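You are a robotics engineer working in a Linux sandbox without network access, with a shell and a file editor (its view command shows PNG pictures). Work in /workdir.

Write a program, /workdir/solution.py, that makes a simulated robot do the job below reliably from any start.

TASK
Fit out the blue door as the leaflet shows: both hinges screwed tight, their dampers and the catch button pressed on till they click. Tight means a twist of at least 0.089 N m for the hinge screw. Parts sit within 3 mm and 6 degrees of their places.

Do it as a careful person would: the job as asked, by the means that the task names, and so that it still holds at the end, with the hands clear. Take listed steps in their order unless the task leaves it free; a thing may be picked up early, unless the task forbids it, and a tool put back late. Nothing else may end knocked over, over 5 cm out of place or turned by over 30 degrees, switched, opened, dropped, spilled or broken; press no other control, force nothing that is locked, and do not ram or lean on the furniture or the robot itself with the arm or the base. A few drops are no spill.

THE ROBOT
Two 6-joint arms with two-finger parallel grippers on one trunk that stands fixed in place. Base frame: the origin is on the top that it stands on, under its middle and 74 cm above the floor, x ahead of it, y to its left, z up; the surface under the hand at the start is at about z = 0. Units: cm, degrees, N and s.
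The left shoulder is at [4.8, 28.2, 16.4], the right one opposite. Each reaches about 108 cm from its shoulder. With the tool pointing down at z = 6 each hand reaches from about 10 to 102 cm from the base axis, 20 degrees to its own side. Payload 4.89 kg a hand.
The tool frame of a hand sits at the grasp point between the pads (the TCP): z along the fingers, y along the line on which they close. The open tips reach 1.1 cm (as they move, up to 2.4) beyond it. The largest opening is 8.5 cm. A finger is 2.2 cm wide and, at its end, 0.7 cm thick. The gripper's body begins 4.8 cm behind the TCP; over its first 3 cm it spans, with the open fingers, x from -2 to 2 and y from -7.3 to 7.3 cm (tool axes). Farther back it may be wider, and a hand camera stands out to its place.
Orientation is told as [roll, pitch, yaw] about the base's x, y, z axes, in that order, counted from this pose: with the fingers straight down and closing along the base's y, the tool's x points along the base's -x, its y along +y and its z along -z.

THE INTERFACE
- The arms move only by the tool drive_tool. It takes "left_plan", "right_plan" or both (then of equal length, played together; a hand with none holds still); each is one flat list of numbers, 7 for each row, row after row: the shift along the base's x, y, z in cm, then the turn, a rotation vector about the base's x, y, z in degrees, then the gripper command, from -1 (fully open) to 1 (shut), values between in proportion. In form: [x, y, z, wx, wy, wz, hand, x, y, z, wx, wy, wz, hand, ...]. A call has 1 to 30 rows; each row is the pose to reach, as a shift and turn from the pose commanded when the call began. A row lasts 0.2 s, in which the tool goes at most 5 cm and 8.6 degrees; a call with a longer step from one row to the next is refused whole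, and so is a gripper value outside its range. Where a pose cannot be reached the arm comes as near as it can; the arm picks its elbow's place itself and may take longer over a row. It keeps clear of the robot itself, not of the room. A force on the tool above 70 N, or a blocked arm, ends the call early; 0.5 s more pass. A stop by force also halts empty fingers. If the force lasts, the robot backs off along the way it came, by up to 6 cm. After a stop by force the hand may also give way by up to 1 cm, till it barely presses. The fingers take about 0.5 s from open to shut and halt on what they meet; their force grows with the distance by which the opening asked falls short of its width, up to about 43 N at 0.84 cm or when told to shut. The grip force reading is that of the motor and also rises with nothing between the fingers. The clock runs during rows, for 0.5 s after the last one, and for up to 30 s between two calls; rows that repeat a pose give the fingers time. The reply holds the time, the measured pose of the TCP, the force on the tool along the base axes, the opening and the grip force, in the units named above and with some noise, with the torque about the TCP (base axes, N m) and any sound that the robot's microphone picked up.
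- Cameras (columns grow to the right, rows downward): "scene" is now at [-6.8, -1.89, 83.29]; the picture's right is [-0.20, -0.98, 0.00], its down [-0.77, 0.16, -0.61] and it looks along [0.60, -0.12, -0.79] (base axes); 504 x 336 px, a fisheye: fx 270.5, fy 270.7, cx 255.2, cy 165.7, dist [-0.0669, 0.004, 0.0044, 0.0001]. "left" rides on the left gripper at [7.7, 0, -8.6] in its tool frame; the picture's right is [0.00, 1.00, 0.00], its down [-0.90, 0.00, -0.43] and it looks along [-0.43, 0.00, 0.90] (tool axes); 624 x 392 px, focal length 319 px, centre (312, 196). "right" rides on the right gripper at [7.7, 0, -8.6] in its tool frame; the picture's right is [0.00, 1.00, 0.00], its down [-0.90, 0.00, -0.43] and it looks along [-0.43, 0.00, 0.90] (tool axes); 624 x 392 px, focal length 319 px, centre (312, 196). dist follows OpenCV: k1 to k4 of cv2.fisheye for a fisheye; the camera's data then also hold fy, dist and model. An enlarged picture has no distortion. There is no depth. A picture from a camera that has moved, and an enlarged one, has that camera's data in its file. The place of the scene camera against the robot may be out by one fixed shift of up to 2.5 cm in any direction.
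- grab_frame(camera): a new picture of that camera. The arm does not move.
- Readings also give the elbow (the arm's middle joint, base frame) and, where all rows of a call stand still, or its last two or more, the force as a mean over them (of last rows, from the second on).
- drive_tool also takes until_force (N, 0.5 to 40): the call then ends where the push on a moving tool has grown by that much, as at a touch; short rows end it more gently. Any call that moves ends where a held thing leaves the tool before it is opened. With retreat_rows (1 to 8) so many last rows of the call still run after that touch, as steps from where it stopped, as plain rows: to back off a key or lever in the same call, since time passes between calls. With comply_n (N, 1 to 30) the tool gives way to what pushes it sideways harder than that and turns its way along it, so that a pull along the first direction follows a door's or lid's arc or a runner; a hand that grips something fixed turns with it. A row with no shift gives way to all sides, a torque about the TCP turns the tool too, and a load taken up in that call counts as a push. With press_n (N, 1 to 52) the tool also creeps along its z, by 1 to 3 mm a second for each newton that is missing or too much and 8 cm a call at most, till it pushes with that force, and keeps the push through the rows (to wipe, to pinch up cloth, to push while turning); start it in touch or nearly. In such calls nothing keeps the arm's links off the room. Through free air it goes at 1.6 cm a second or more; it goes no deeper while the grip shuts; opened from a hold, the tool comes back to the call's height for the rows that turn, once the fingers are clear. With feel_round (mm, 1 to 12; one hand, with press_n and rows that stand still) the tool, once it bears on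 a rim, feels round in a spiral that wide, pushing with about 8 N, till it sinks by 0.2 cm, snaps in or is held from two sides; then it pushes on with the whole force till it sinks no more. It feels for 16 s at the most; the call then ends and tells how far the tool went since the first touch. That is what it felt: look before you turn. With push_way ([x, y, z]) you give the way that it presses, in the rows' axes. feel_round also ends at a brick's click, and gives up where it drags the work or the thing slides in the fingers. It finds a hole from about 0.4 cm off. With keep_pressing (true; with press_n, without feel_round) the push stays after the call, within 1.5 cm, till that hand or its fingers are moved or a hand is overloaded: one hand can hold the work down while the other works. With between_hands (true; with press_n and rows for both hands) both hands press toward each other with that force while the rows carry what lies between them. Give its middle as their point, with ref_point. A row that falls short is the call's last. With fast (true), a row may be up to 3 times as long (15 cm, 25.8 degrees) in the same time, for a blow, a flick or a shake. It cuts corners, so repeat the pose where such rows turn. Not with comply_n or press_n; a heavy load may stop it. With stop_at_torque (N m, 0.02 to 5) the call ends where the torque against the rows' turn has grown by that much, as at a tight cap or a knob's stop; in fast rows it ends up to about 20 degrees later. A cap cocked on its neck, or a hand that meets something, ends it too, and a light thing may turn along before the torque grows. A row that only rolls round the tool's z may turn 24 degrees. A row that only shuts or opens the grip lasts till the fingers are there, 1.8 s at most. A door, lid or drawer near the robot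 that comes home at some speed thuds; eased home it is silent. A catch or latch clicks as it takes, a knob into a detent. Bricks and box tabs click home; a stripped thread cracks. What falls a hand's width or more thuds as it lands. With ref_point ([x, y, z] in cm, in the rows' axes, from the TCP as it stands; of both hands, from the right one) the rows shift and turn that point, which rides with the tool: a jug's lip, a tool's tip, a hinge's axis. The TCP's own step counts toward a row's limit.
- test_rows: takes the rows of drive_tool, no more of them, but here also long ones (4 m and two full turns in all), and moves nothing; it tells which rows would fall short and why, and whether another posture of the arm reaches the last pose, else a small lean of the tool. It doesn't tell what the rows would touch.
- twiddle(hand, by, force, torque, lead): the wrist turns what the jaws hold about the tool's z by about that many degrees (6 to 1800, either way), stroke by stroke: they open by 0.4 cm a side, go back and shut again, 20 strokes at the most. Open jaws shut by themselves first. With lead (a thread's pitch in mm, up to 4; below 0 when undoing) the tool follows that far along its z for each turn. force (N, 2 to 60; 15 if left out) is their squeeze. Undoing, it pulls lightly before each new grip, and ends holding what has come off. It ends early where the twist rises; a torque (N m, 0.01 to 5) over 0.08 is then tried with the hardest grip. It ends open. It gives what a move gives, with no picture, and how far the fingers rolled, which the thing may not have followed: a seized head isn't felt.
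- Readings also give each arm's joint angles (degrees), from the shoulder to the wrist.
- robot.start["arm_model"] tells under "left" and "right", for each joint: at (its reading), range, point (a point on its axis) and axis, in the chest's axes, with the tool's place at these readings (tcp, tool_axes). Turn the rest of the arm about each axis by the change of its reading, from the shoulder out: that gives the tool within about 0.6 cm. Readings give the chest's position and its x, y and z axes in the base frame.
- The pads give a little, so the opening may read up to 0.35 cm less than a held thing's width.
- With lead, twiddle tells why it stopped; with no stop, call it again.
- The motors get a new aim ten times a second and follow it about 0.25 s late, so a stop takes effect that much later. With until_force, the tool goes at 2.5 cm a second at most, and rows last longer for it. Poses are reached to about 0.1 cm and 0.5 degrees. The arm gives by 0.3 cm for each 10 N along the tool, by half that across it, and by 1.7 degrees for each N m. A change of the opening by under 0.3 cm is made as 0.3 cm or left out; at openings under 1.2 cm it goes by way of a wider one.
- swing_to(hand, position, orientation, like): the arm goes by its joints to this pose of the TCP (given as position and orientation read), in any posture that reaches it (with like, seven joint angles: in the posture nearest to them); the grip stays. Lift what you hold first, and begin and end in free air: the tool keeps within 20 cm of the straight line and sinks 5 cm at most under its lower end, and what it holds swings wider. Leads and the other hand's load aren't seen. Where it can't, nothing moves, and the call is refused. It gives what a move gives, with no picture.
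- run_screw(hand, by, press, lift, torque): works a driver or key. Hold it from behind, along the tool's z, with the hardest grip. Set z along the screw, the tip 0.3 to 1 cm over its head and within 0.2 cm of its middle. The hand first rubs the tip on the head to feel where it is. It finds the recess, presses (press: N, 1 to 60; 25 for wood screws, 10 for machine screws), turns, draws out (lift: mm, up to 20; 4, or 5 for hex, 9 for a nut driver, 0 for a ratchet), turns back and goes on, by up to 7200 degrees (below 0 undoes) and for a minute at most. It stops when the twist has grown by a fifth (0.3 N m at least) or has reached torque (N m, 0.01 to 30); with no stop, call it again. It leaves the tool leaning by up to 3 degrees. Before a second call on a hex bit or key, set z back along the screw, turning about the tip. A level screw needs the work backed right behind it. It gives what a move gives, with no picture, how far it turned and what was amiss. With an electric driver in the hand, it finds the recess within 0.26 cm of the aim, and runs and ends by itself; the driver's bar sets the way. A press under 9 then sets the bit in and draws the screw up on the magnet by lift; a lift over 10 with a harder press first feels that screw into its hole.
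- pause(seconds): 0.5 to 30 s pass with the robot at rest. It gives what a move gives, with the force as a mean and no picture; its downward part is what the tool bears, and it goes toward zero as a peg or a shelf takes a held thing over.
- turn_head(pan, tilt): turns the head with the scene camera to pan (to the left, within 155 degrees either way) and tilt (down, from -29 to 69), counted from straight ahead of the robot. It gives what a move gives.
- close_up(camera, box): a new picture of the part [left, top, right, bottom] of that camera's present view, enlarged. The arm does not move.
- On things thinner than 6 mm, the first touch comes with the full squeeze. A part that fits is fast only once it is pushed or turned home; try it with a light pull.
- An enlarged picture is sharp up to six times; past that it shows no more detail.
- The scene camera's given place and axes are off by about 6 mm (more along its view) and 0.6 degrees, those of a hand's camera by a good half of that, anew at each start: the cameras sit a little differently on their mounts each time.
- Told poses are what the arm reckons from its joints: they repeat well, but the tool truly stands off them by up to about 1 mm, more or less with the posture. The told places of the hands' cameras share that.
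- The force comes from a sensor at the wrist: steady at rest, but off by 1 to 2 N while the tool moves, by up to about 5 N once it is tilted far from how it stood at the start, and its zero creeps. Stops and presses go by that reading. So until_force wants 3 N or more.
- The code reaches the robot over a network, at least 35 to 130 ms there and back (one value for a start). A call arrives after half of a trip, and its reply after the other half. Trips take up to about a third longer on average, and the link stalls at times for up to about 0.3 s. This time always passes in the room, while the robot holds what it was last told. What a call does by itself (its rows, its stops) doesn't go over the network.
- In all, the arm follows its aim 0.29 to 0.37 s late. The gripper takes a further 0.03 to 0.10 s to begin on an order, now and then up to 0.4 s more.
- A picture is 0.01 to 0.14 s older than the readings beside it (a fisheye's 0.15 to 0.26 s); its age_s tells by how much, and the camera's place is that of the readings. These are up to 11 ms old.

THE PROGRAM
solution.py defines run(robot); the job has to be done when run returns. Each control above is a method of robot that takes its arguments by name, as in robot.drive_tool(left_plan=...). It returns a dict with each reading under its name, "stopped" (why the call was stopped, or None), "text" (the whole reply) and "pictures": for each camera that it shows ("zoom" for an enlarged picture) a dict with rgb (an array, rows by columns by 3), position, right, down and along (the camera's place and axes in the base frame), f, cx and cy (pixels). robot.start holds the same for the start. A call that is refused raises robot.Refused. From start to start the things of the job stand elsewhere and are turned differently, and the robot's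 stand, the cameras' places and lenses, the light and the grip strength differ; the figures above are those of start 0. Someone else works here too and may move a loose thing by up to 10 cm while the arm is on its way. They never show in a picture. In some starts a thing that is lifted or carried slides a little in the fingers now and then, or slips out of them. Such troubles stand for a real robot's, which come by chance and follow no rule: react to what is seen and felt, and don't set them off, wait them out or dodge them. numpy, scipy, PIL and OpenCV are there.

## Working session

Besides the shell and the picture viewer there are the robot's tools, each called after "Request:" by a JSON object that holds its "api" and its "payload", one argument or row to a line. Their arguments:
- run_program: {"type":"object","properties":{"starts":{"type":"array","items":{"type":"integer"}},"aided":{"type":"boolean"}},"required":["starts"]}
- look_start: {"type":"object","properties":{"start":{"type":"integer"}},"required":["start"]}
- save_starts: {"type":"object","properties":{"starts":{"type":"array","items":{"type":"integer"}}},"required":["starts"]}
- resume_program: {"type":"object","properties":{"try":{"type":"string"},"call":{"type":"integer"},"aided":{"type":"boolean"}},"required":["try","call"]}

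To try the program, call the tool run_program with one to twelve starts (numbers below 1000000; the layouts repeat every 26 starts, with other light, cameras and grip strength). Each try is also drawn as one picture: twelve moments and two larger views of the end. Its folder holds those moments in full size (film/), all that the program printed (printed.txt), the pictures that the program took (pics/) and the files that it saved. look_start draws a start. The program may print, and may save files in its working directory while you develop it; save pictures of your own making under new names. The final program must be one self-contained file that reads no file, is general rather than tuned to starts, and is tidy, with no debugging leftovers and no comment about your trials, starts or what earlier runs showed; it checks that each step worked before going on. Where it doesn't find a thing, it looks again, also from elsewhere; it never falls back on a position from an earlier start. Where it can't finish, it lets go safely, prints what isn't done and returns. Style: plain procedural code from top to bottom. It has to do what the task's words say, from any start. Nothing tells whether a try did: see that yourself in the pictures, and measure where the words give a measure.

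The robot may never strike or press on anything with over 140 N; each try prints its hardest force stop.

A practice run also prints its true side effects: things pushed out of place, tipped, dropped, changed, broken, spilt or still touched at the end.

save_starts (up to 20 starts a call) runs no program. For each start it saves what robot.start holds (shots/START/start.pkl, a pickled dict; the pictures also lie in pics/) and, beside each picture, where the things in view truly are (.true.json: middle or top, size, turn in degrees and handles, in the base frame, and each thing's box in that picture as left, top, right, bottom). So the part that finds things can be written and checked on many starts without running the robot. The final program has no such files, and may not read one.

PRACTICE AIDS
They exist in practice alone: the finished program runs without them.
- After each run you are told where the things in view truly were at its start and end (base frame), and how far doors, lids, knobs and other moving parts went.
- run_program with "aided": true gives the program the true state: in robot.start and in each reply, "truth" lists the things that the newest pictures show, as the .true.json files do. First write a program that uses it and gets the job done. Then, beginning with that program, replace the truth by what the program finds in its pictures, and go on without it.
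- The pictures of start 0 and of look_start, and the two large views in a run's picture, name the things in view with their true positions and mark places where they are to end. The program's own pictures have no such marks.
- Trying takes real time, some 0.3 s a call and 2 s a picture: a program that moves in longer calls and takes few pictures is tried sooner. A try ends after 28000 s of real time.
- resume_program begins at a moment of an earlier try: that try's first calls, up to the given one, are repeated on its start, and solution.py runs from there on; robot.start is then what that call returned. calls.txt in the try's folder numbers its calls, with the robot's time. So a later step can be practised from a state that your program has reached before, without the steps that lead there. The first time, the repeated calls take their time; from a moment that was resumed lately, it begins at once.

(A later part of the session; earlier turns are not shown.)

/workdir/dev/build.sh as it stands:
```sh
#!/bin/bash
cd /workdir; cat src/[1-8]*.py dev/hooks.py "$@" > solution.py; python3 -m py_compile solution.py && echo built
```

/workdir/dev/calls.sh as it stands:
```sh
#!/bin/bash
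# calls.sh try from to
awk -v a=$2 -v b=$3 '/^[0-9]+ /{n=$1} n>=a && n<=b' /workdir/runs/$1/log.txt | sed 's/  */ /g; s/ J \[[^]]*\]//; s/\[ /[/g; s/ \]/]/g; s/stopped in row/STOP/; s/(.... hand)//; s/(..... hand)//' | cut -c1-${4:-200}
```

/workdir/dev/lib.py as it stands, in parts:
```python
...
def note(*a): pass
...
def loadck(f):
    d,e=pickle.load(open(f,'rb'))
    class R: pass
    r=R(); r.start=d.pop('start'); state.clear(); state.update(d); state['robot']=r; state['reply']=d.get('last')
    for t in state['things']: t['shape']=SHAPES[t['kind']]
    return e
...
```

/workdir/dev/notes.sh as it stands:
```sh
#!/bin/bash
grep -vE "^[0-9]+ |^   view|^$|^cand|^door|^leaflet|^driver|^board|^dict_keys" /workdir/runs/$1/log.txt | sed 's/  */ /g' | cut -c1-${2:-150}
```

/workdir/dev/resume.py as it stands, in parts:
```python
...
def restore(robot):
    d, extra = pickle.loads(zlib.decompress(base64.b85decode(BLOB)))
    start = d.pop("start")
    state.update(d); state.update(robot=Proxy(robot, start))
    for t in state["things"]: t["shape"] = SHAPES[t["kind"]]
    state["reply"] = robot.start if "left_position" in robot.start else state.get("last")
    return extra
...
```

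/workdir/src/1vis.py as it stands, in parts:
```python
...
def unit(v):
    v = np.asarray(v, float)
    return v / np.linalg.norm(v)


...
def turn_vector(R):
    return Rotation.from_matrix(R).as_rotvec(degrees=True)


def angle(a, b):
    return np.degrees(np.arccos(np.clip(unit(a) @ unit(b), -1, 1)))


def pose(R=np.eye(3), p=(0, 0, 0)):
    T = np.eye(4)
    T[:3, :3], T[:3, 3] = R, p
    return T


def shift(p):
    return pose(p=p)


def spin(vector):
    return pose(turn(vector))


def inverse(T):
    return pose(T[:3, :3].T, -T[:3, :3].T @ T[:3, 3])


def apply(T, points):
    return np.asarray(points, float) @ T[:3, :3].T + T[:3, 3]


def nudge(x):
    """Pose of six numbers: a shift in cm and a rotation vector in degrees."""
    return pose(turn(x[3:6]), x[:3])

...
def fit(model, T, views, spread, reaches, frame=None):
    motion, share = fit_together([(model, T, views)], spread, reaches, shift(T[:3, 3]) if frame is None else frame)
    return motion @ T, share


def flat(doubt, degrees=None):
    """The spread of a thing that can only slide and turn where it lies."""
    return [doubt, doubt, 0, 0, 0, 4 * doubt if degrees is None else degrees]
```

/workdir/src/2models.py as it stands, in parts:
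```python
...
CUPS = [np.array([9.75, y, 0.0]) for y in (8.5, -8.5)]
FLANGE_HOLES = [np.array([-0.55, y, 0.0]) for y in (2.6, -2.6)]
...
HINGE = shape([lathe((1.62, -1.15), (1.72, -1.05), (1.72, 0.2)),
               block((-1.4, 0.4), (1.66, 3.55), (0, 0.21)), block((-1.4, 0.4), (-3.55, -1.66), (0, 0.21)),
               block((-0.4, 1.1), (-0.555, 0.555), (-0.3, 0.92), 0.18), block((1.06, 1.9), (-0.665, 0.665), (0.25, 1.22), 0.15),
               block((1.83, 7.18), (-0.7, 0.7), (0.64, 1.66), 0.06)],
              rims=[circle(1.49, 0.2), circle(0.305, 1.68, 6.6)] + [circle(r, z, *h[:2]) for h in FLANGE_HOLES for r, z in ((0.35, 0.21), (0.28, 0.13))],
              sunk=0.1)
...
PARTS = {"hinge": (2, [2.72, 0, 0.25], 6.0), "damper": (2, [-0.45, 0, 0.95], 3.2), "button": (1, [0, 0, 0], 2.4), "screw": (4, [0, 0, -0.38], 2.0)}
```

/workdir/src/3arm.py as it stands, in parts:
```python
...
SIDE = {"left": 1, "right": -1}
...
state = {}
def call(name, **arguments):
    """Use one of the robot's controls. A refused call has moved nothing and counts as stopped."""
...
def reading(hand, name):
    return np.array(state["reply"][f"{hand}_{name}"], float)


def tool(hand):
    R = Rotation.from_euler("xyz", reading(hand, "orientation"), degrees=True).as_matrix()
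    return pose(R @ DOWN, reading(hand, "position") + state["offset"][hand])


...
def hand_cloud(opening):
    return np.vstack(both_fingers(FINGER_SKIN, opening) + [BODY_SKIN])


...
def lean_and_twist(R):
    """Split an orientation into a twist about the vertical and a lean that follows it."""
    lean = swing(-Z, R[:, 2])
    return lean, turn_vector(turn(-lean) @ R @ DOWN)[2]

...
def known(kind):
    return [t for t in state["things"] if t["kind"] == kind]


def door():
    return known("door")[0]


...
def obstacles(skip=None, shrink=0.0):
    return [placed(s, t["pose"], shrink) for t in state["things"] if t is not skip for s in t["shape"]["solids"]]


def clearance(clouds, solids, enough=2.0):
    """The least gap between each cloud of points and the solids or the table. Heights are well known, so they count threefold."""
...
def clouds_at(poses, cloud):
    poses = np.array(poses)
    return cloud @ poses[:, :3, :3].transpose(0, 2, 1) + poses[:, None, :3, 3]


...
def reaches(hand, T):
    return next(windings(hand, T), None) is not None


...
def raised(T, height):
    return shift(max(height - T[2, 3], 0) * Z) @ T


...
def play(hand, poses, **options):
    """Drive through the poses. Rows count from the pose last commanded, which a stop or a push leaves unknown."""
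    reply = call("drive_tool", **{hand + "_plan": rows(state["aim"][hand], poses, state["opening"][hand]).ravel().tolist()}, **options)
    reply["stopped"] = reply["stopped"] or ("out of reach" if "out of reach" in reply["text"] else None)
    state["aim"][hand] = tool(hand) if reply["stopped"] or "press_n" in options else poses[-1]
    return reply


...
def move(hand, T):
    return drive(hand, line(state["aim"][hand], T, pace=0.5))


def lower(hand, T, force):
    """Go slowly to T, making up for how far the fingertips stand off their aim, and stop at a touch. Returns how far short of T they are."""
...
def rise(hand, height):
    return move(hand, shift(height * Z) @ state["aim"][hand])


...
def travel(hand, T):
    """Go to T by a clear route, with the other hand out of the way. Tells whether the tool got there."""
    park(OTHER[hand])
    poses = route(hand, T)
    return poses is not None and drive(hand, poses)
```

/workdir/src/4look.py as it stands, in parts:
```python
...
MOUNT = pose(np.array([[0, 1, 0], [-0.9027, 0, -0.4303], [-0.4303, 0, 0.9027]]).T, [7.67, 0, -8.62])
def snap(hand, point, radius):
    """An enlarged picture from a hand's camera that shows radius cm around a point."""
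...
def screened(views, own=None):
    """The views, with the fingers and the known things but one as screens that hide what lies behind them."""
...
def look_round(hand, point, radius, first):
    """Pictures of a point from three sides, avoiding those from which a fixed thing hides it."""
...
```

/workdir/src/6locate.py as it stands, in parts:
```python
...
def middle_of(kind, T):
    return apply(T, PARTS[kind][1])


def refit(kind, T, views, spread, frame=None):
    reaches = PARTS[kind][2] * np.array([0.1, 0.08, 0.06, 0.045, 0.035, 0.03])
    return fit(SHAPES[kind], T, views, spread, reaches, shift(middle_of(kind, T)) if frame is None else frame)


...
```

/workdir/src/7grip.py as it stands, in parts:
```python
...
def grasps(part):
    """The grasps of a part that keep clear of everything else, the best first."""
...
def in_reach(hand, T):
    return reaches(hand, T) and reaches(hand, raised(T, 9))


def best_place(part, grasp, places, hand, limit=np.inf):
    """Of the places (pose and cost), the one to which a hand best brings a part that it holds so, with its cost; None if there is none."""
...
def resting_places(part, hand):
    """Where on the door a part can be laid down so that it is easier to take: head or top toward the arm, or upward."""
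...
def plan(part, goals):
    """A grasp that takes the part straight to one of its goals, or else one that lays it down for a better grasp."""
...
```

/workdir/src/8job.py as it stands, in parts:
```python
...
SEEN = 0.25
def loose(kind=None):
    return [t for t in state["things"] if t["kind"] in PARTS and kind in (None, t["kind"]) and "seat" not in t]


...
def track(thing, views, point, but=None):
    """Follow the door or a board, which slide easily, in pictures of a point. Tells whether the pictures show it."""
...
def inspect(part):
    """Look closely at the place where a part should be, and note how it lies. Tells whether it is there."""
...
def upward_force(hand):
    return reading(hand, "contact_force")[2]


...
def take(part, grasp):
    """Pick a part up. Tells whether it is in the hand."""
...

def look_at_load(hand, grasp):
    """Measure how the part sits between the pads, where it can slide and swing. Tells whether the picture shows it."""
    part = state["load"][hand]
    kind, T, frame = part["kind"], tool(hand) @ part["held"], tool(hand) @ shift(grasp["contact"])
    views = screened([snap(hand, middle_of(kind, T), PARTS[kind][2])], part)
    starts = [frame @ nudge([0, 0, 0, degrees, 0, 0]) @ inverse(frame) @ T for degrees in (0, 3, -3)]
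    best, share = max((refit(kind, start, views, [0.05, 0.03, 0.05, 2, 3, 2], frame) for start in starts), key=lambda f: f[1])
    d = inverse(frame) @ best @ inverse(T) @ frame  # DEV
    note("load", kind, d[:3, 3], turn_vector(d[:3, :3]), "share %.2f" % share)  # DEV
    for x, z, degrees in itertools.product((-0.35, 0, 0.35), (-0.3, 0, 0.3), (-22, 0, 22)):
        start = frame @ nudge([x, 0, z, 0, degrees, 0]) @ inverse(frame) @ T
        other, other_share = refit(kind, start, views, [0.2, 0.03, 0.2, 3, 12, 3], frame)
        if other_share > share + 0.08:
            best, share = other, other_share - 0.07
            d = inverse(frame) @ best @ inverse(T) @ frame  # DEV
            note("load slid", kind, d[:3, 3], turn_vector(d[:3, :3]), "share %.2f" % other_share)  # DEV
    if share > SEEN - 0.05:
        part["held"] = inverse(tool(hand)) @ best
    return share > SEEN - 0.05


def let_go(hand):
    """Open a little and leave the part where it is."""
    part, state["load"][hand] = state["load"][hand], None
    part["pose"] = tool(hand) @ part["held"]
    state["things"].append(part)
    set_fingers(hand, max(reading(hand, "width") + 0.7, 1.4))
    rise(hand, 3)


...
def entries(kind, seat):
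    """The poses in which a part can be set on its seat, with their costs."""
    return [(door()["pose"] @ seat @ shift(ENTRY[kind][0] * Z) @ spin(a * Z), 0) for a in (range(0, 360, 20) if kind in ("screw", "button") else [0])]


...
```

View /tmp/b.png

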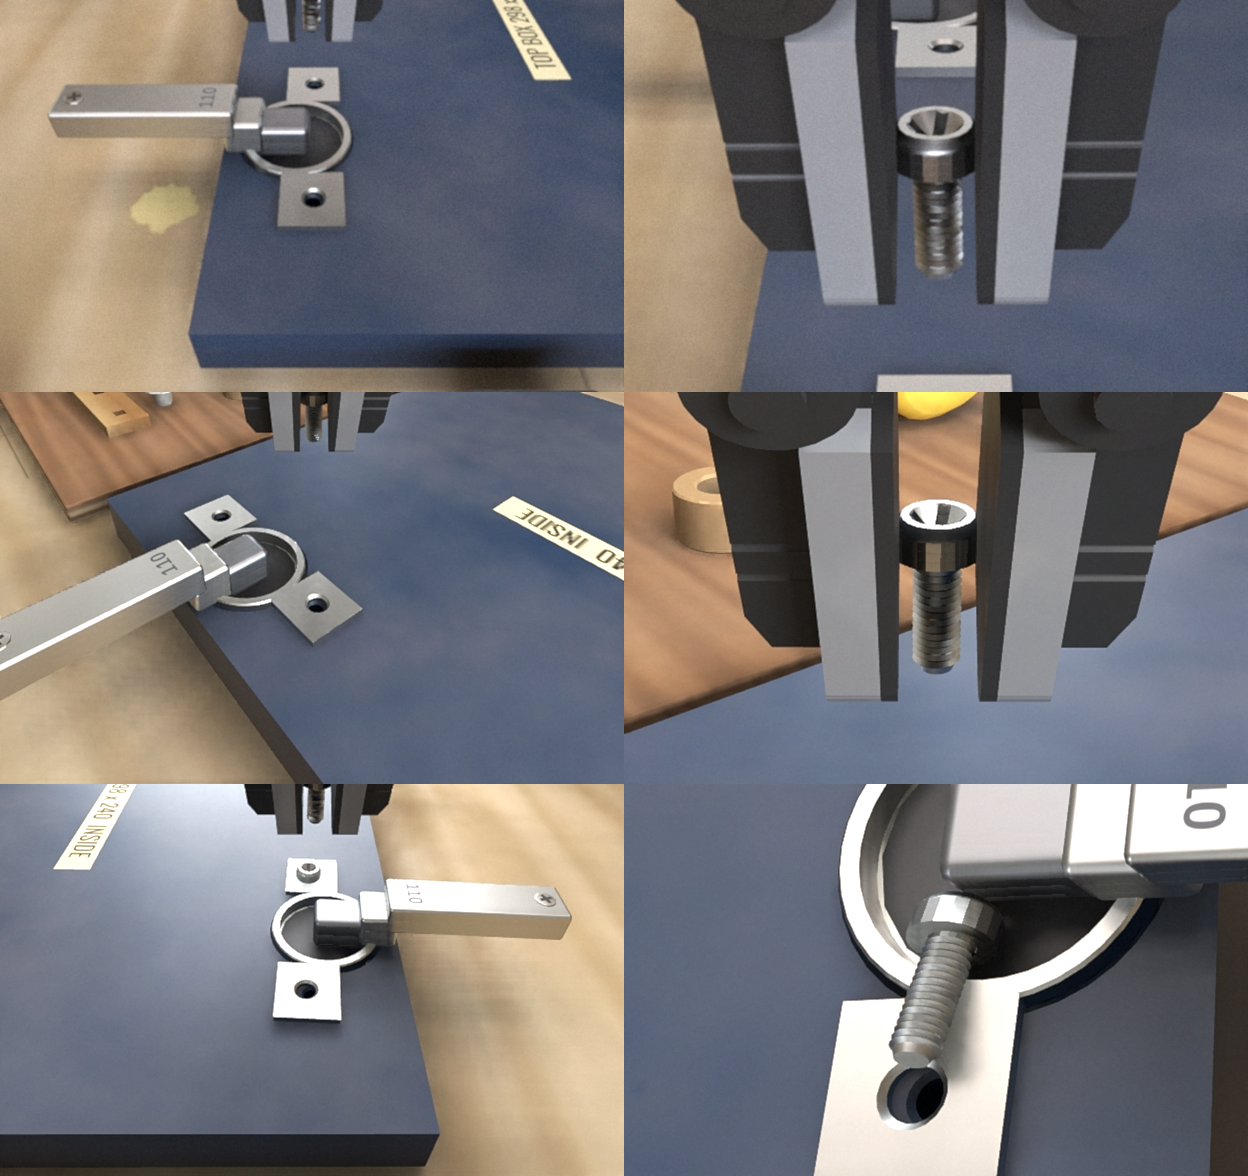

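```bash
cd /workdir; python3 - <<'EOF'
s=open('src/8job.py').read()
a=s.index('def look_at_load'); b=s.index('def let_go')
s=s[:a]+'''def look_at_load(hand, grasp):
    """Measure how the part sits between the pads. Tells whether the picture shows it.

    One picture doesn't tell the depth, so the part is only taken to have swung, or slid across the line of sight.
    """
    part = state["load"][hand]
    kind, T = part["kind"], tool(hand) @ part["held"]
    ray = unit((grasp["contact"] - MOUNT[:3, 3]) * [1, 0, 1])
    frame = tool(hand) @ pose(np.c_[np.cross(Y, ray), Y, ray], grasp["contact"])
    views = screened([snap(hand, middle_of(kind, T), PARTS[kind][2])], part)
    fits = []
    for slide, swung, cocked in itertools.product((0, -0.25, 0.25, -0.5, 0.5), (0, -15, 15, -30, 30), (0, -3, 3)):
        if not cocked or not (slide or swung):
            moved = bool(slide or swung)
            start = frame @ nudge([slide, 0, 0, cocked, swung, 0]) @ inverse(frame) @ T
            found, share = refit(kind, start, views, [0.15 if moved else 0.05, 0.03, 0.01, 2, 8 if moved else 3, 2], frame)
            fits.append((share - 0.08 * moved, found))
    share, best = max(fits, key=lambda f: f[0])
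    d = inverse(frame) @ best @ inverse(T) @ frame  # DEV
    note("load", kind, d[:3, 3], turn_vector(d[:3, :3]), "share %.2f plain %.2f" % (share, fits[0][0]))  # DEV
    if share > SEEN - 0.05:
        part["held"] = inverse(tool(hand)) @ best
    return share > SEEN - 0.05


'''+s[b:]
open('src/8job.py','w').write(s)
EOF
cat > dev/p2.py <<'EOF'

def hinge_yaw(i, hand):
    h = known("hinge")[i]; seat = h["seat"]
    spot = middle_of("hinge", h["pose"])
    views = look_round(hand, spot, 7.2, 60)
    track(door(), views, spot, h)
    S = door()["pose"] @ seat
    T, share = max((fit(HINGE, S @ spin(a * Z), screened(views, h), flat(.1, 2), [.6, .4, .25, .15, .1]) for a in (-4, 0, 4)), key=lambda f: f[1])
    off = inverse(S) @ T
    print("t", state["reply"]["clock"], "hinge", i, off[:2, 3], turn_vector(off[:3, :3])[2].round(2), round(share, 2), "door", door()["pose"][:2, 3], turn_vector(door()["pose"][:3, :3])[2].round(2))

def run(robot):
    restore(robot)
    hinge_yaw(1, "right")
    for i in range(6): call("pause", seconds=30)
    hinge_yaw(1, "right")
    seat = shift(CUPS[0] + FLANGE_HOLES[0] + 0.21 * Z)
    part = min(loose("screw"), key=lambda p: np.linalg.norm(p["pose"][:2, 3] - [33.8, -33.6]))
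    inspect(part)
    grasp = plan(part, entries("screw", seat)); hand = grasp["hand"]
    print(take(part, grasp))
    end = best_place(part, {**grasp, "held": part["held"]}, entries("screw", seat), hand)
    entry, E = inverse(door()["pose"]) @ end[0], end[0] @ inverse(part["held"])
    for trial in range(4):
        travel(hand, shift(3.5 * Z - 3.5 * unit(E[:3, 0] * [1, 1, 0])) @ E)
        spot = apply(door()["pose"], seat[:3, 3])
        track(door(), [snap(hand, spot, 5.5)], spot); look_at_load(hand, grasp)
        P = door()["pose"] @ entry
        E = P @ inverse(part["held"])
        move(hand, shift(3 * Z) @ E); move(hand, shift(.6 * Z) @ E)
        free = upward_force(hand)
        def turned(a, z): return shift(z * Z) @ P @ spin(a * Z) @ inverse(part["held"])
        caught = False
        for name, a, push in (("touch", 0, 0), ("push", 0, .2), ("push", 0, .4), ("back", 6, .15), ("turn", -3, .05), ("turn", -8, .05), ("turn", -8, .2), ("turn", -20, .2), ("turn", -40, .2)):
            lower(hand, shift(-0.4 * Z) @ E, 6)
            z = tool(hand)[2, 3] - E[2, 3]
            if push:
                play(hand, [turned(0, z - push)] * 3); f0 = upward_force(hand)
                play(hand, [turned(a * s, z - push) for s in np.linspace(0, 1, 11)[1:]] + [turned(a, z - push)] * 2)
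            else: f0 = 0
            f1 = upward_force(hand)
            play(hand, [turned(a, z + .3)] * 3)
            pull = free - upward_force(hand)
            print(trial, name, a, push, "z %.2f f %.1f %.1f pull %.1f" % (z, f0, f1, pull), state["reply"]["text"].count("heard"))
            if pull > 3.3:
                for b in range(10, 100, 10):
                    play(hand, [turned(a + b - 5, z + .15), turned(a + b, z + .15)] + [turned(a + b, z + .15)] * 2)
                    print("   undo", b, "%.1f" % (free - upward_force(hand)))
                    if free - upward_force(hand) < 1.6: break
                else:
                    let_go(hand); hinge_yaw(1, "right"); return
                play(hand, [turned(a + b, z + .6)] * 2)
                break
            move(hand, shift(.6 * Z) @ E)
        rise(hand, 2)
    hinge_yaw(1, hand)
EOF
python3 dev/resume.py runs/044_start3/ck0259_screw.pkl dev/p2.py; sed -n '258,260p' runs/044_start3/calls.txt
```

```text
built
258 329.2 s drive_tool
259 329.3 s close_up
260 348.9 s test_rows
```

Request:
{"api": "resume_program", "payload": {
  "try": "044_start3",
  "call": 259
}}

```text
start 3: the program ran to its end; ended at 830 s after 196 calls; force stops 0; side effects: topbox screw2 is still touched; picture: runs/045_start3/film.png
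truly, at the start (base frame, cm): top-box door middle [31.0, 0.0, 0.9], turned -90.0 degrees; concealed hinge middle [38.2, 43.4, 1.2], turned 46.0 degrees; concealed hinge middle [25.5, 21.9, 2.2], turned 74.0 degrees; soft-close damper middle [34.6, 30.3, 1.9], turned -142.0 degrees; soft-close damper middle [36.0, 17.4, 1.4], turned 90.0 degrees; hinge leaflet middle [56.1, 38.5, 13.3], turned -91.0 degrees; screw parts board middle [31.0, -29.5, 1.0], turned -90.0 degrees; hinge parts board middle [31.0, 29.5, 1.1], turned -90.0 degrees; stubby screwdriver middle [25.0, -31.0, 2.6], turned -90.0 degrees
truly, at the end (base frame, cm): top-box door middle [31.0, 0.1, 0.9], turned -90.0 degrees; concealed hinge middle [43.5, 8.6, 2.1], turned -88.0 degrees; concealed hinge middle [43.4, -8.4, 2.1], turned -90.0 degrees; hinge screw middle [25.6, -22.0, 1.2], turned 54.0 degrees; hinge screw middle [27.5, -17.5, 0.3], turned -161.0 degrees; hinge screw middle [49.8, -21.6, 14.8], turned 37.0 degrees; soft-close damper middle [34.6, 30.3, 1.9], turned -142.0 degrees; soft-close damper middle [36.0, 17.4, 1.4], turned 90.0 degrees; catch button middle [32.3, -22.1, 1.9], turned -78.0 degrees; screw parts board middle [31.0, -29.5, 1.0], turned -90.0 degrees; stubby screwdriver middle [25.0, -31.0, 2.6], turned -90.0 degrees; hinge leaflet middle [56.2, 38.5, 13.3], turned -91.0 degrees; hinge parts board middle [31.0, 29.5, 1.1], turned -90.0 degrees
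t 344.8 hinge 1 [ 0.037 -0.002] 0.17 0.33 door [30.976 -0.028] 0.12
t 536.7 hinge 1 [ 0.042 -0.008] 0.14 0.42 door [30.97   0.014] 0.09
True
0 touch 0 0 z -0.02 f 0.0 0.2 pull 0.4 0
0 push 0 0.2 z -0.03 f 5.6 5.6 pull 5.7 0
   undo 10 -0.2
1 touch 0 0 z -0.01 f 0.0 -0.3 pull 0.2 0
1 push 0 0.2 z -0.02 f 5.2 5.1 pull -0.2 0
1 push 0 0.4 z -0.03 f 10.1 9.8 pull 0.1 0
1 back 6 0.15 z -0.03 f 2.6 4.0 pull -0.2 0
1 turn -3 0.05 z -0.06 f 0.4 0.0 pull 0.0 0
1 turn -8 0.05 z -0.06 f 0.0 0.3 pull 5.8 0
   undo 10 -0.1
2 touch 0 0 z -0.02 f 0.0 0.5 pull 0.0 0
2 push 0 0.2 z -0.04 f 5.3 5.3 pull 0.1 0
2 push 0 0.4 z -0.05 f 10.3 9.9 pull 0.4 0
2 back 6 0.15 z -0.11 f 2.9 2.9 pull 0.4 0
2 turn -3 0.05 z -0.11 f 0.2 0.1 pull 0.5 0
2 turn -8 0.05 z -0.15 f 0.2 -0.1 pull 6.7 0
   undo 10 -0.2
3 touch 0 0 z -0.09 f 0.0 1.0 pull 0.4 0
3 push 0 0.2 z -0.08 f 5.2 5.1 pull 0.5 0
3 push 0 0.4 z -0.07 f 10.3 10.3 pull 0.4 0
3 back 6 0.15 z -0.07 f 2.4 2.4 pull -0.1 0
3 turn -3 0.05 z -0.08 f 2.5 3.0 pull 0.6 0
3 turn -8 0.05 z -0.09 f 0.5 2.6 pull 0.6 0
3 turn -8 0.2 z -0.07 f 5.1 5.3 pull 0.1 0
3 turn -20 0.2 z -0.08 f 5.4 5.6 pull 0.4 0
3 turn -40 0.2 z -0.08 f 5.6 4.5 pull 6.5 0
   undo 10 4.4
   undo 20 4.0
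   undo 30 0.8
t 830.2 hinge 1 [-0.058  0.029] 0.06 0.36 door [30.957  0.067] 0.14
```

```bash
cd /workdir
cd dev; cat > t.py <<'EOF'
from lib import *
loadck('/workdir/runs/044_start3/ck0259_screw.pkl')
part=min(loose('screw'),key=lambda p:np.linalg.norm(p['pose'][:2,3]-[25.5,-22]))
print(part['pose'][:3,3],part['pose'][:3,2])
for h in SIDE: print(h,state['aim'][h][:3,3],lean_and_twist(state['aim'][h][:3,:3]),reading(h,'joint angles'))
G=grasps(part); print(len(G))
for g in G[:400:20]:
    print(round(g['cost'],2),g['rough'],round(angle(g['tool'][:3,2],-Z)),round(lean_and_twist(g['tool'][:3,:3])[1]),round(g['gap'],2),[ (reaches(h,g['tool']),reaches(h,raised(g['tool'],9))) for h in SIDE], best_place(part,g,resting_places(part,'right'),'right') is not None)
EOF
OMP_NUM_THREADS=1 python3 t.py
```

```text
[ 25.168 -21.982   1.33 ] [-0.982  0.013  0.191]
left [ 47.035 -23.446  17.74 ] (array([ 13.145, -13.148,   0.   ]), np.float64(-135.0055908693958)) [ 53.6  43.9   0.   54.7  95.6 108.3 -80.8]
right [ 36. -52.  37.] (array([0., 0., 0.]), np.float64(1.4210854715201996e-14)) [-43.5 -27.7   0.  107.1  79.1  89.9 -43.6]
4578
-1.55 False 0 -1 0.57 [(False, False), (True, True)] False
-1.17 False 0 -1 0.57 [(False, False), (True, True)] False
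-0.95 True 10 179 0.6 [(False, False), (False, True)] False
-0.8 True 10 -1 0.51 [(False, False), (True, True)] False
-0.72 True 10 -1 0.6 [(False, False), (True, True)] False
-0.57 True 10 -1 0.51 [(False, False), (True, True)] False
-0.52 False 10 -1 0.37 [(False, False), (True, True)] False
-0.36 True 20 -1 0.41 [(False, False), (True, True)] False
-0.25 False 30 179 0.31 [(False, False), (False, False)] False
-0.07 True 55 -1 0.6 [(True, False), (True, True)] False
-0.02 False 30 179 0.31 [(False, False), (False, False)] False
0.14 True 40 179 0.34 [(False, False), (False, False)] False
0.2 False 60 -1 0.33 [(True, False), (True, True)] False
0.23 True 0 14 0.48 [(False, False), (True, True)] False
0.24 True 0 164 0.48 [(False, False), (True, True)] False
0.28 True 0 94 0.6 [(False, False), (True, True)] False
0.3 True 0 -91 0.48 [(False, False), (True, True)] False
0.31 False 20 179 0.19 [(False, False), (False, False)] False
0.34 True 0 -161 0.48 [(False, False), (False, False)] False
0.36 True 0 79 0.6 [(False, False), (True, True)] False
```

```bash
cd /workdir/dev; cat > t.py <<'EOF'
from lib import *
loadck('/workdir/runs/044_start3/ck0259_screw.pkl')
part=min(loose('screw'),key=lambda p:np.linalg.norm(p['pose'][:2,3]-[25.5,-22]))
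G=grasps(part); g=G[0]
back=inverse(g['held'])
for P,c in resting_places(part,'right')[:18:3]:
    E=P@back
    print(E[:3,3],E[2,2].round(2),round(lean_and_twist(E[:3,:3])[1]),clearance(clouds_at([E],hand_cloud(g['width']+.7)),obstacles(part),.6),reaches('right',E),reaches('right',raised(E,9)))
seat=shift(CUPS[0]+FLANGE_HOLES[0]+.21*Z)
firm=[g for g in G if not g['rough'] and g['gap']>.15 and angle(g["held"][:3, 2], MOUNT[:3, 3] - g["contact"]) > 28 and angle(g['held'][:3,2],-Z)<45]
print(len(firm))
for g in firm[:6]:
    print(round(g['cost'],2),round(angle(g['tool'][:3,2],-Z)),round(lean_and_twist(g['tool'][:3,:3])[1]),in_reach('right',g['tool']),best_place(part,g,entries('screw',seat),'right'))
EOF
OMP_NUM_THREADS=1 python3 t.py
```

```text
[26.473 -7.34   0.268] 0.93 -90 [-54.004] False False
[27.639 -6.667  0.268] 0.93 -30 [-54.004] False False
[27.639 -5.321  0.268] 0.93 30 [-54.004] False False
[26.473 -4.648  0.268] 0.93 90 [-54.004] False False
[25.308 -5.321  0.268] 0.93 150 [-54.004] False False
[25.308 -6.667  0.268] 0.93 -150 [-54.004] False False
10
-0.03 60 179 False (array([[-0.939, -0.343,  0.   , 40.191],
       [ 0.343, -0.939,  0.   , 11.092],
       [ 0.   ,  0.   ,  1.   ,  3.06 ],
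       [ 0.   ,  0.   ,  0.   ,  1.   ]]), np.float64(0.10896284880136631))
-0.03 40 179 False None
0.01 55 179 False (array([[-1.   , -0.001,  0.   , 40.191],
       [ 0.001, -1.   ,  0.   , 11.092],
       [ 0.   ,  0.   ,  1.   ,  3.06 ],
       [ 0.   ,  0.   ,  0.   ,  1.   ]]), np.float64(0.17290908471479827))
0.02 45 179 False (array([[-0.175,  0.985,  0.   , 40.191],
       [-0.985, -0.175,  0.   , 11.092],
       [ 0.   ,  0.   ,  1.   ,  3.06 ],
       [ 0.   ,  0.   ,  0.   ,  1.   ]]), np.float64(0.6179066946200952))
0.03 50 179 False (array([[-0.767,  0.642,  0.   , 40.191],
       [-0.642, -0.767,  0.   , 11.092],
       [ 0.   ,  0.   ,  1.   ,  3.06 ],
       [ 0.   ,  0.   ,  0.   ,  1.   ]]), np.float64(0.25076058572120874))
0.2 60 179 False (array([[-0.939, -0.343,  0.   , 40.191],
       [ 0.343, -0.939,  0.   , 11.092],
       [ 0.   ,  0.   ,  1.   ,  3.06 ],
       [ 0.   ,  0.   ,  0.   ,  1.   ]]), np.float64(0.10896284880136631))
```

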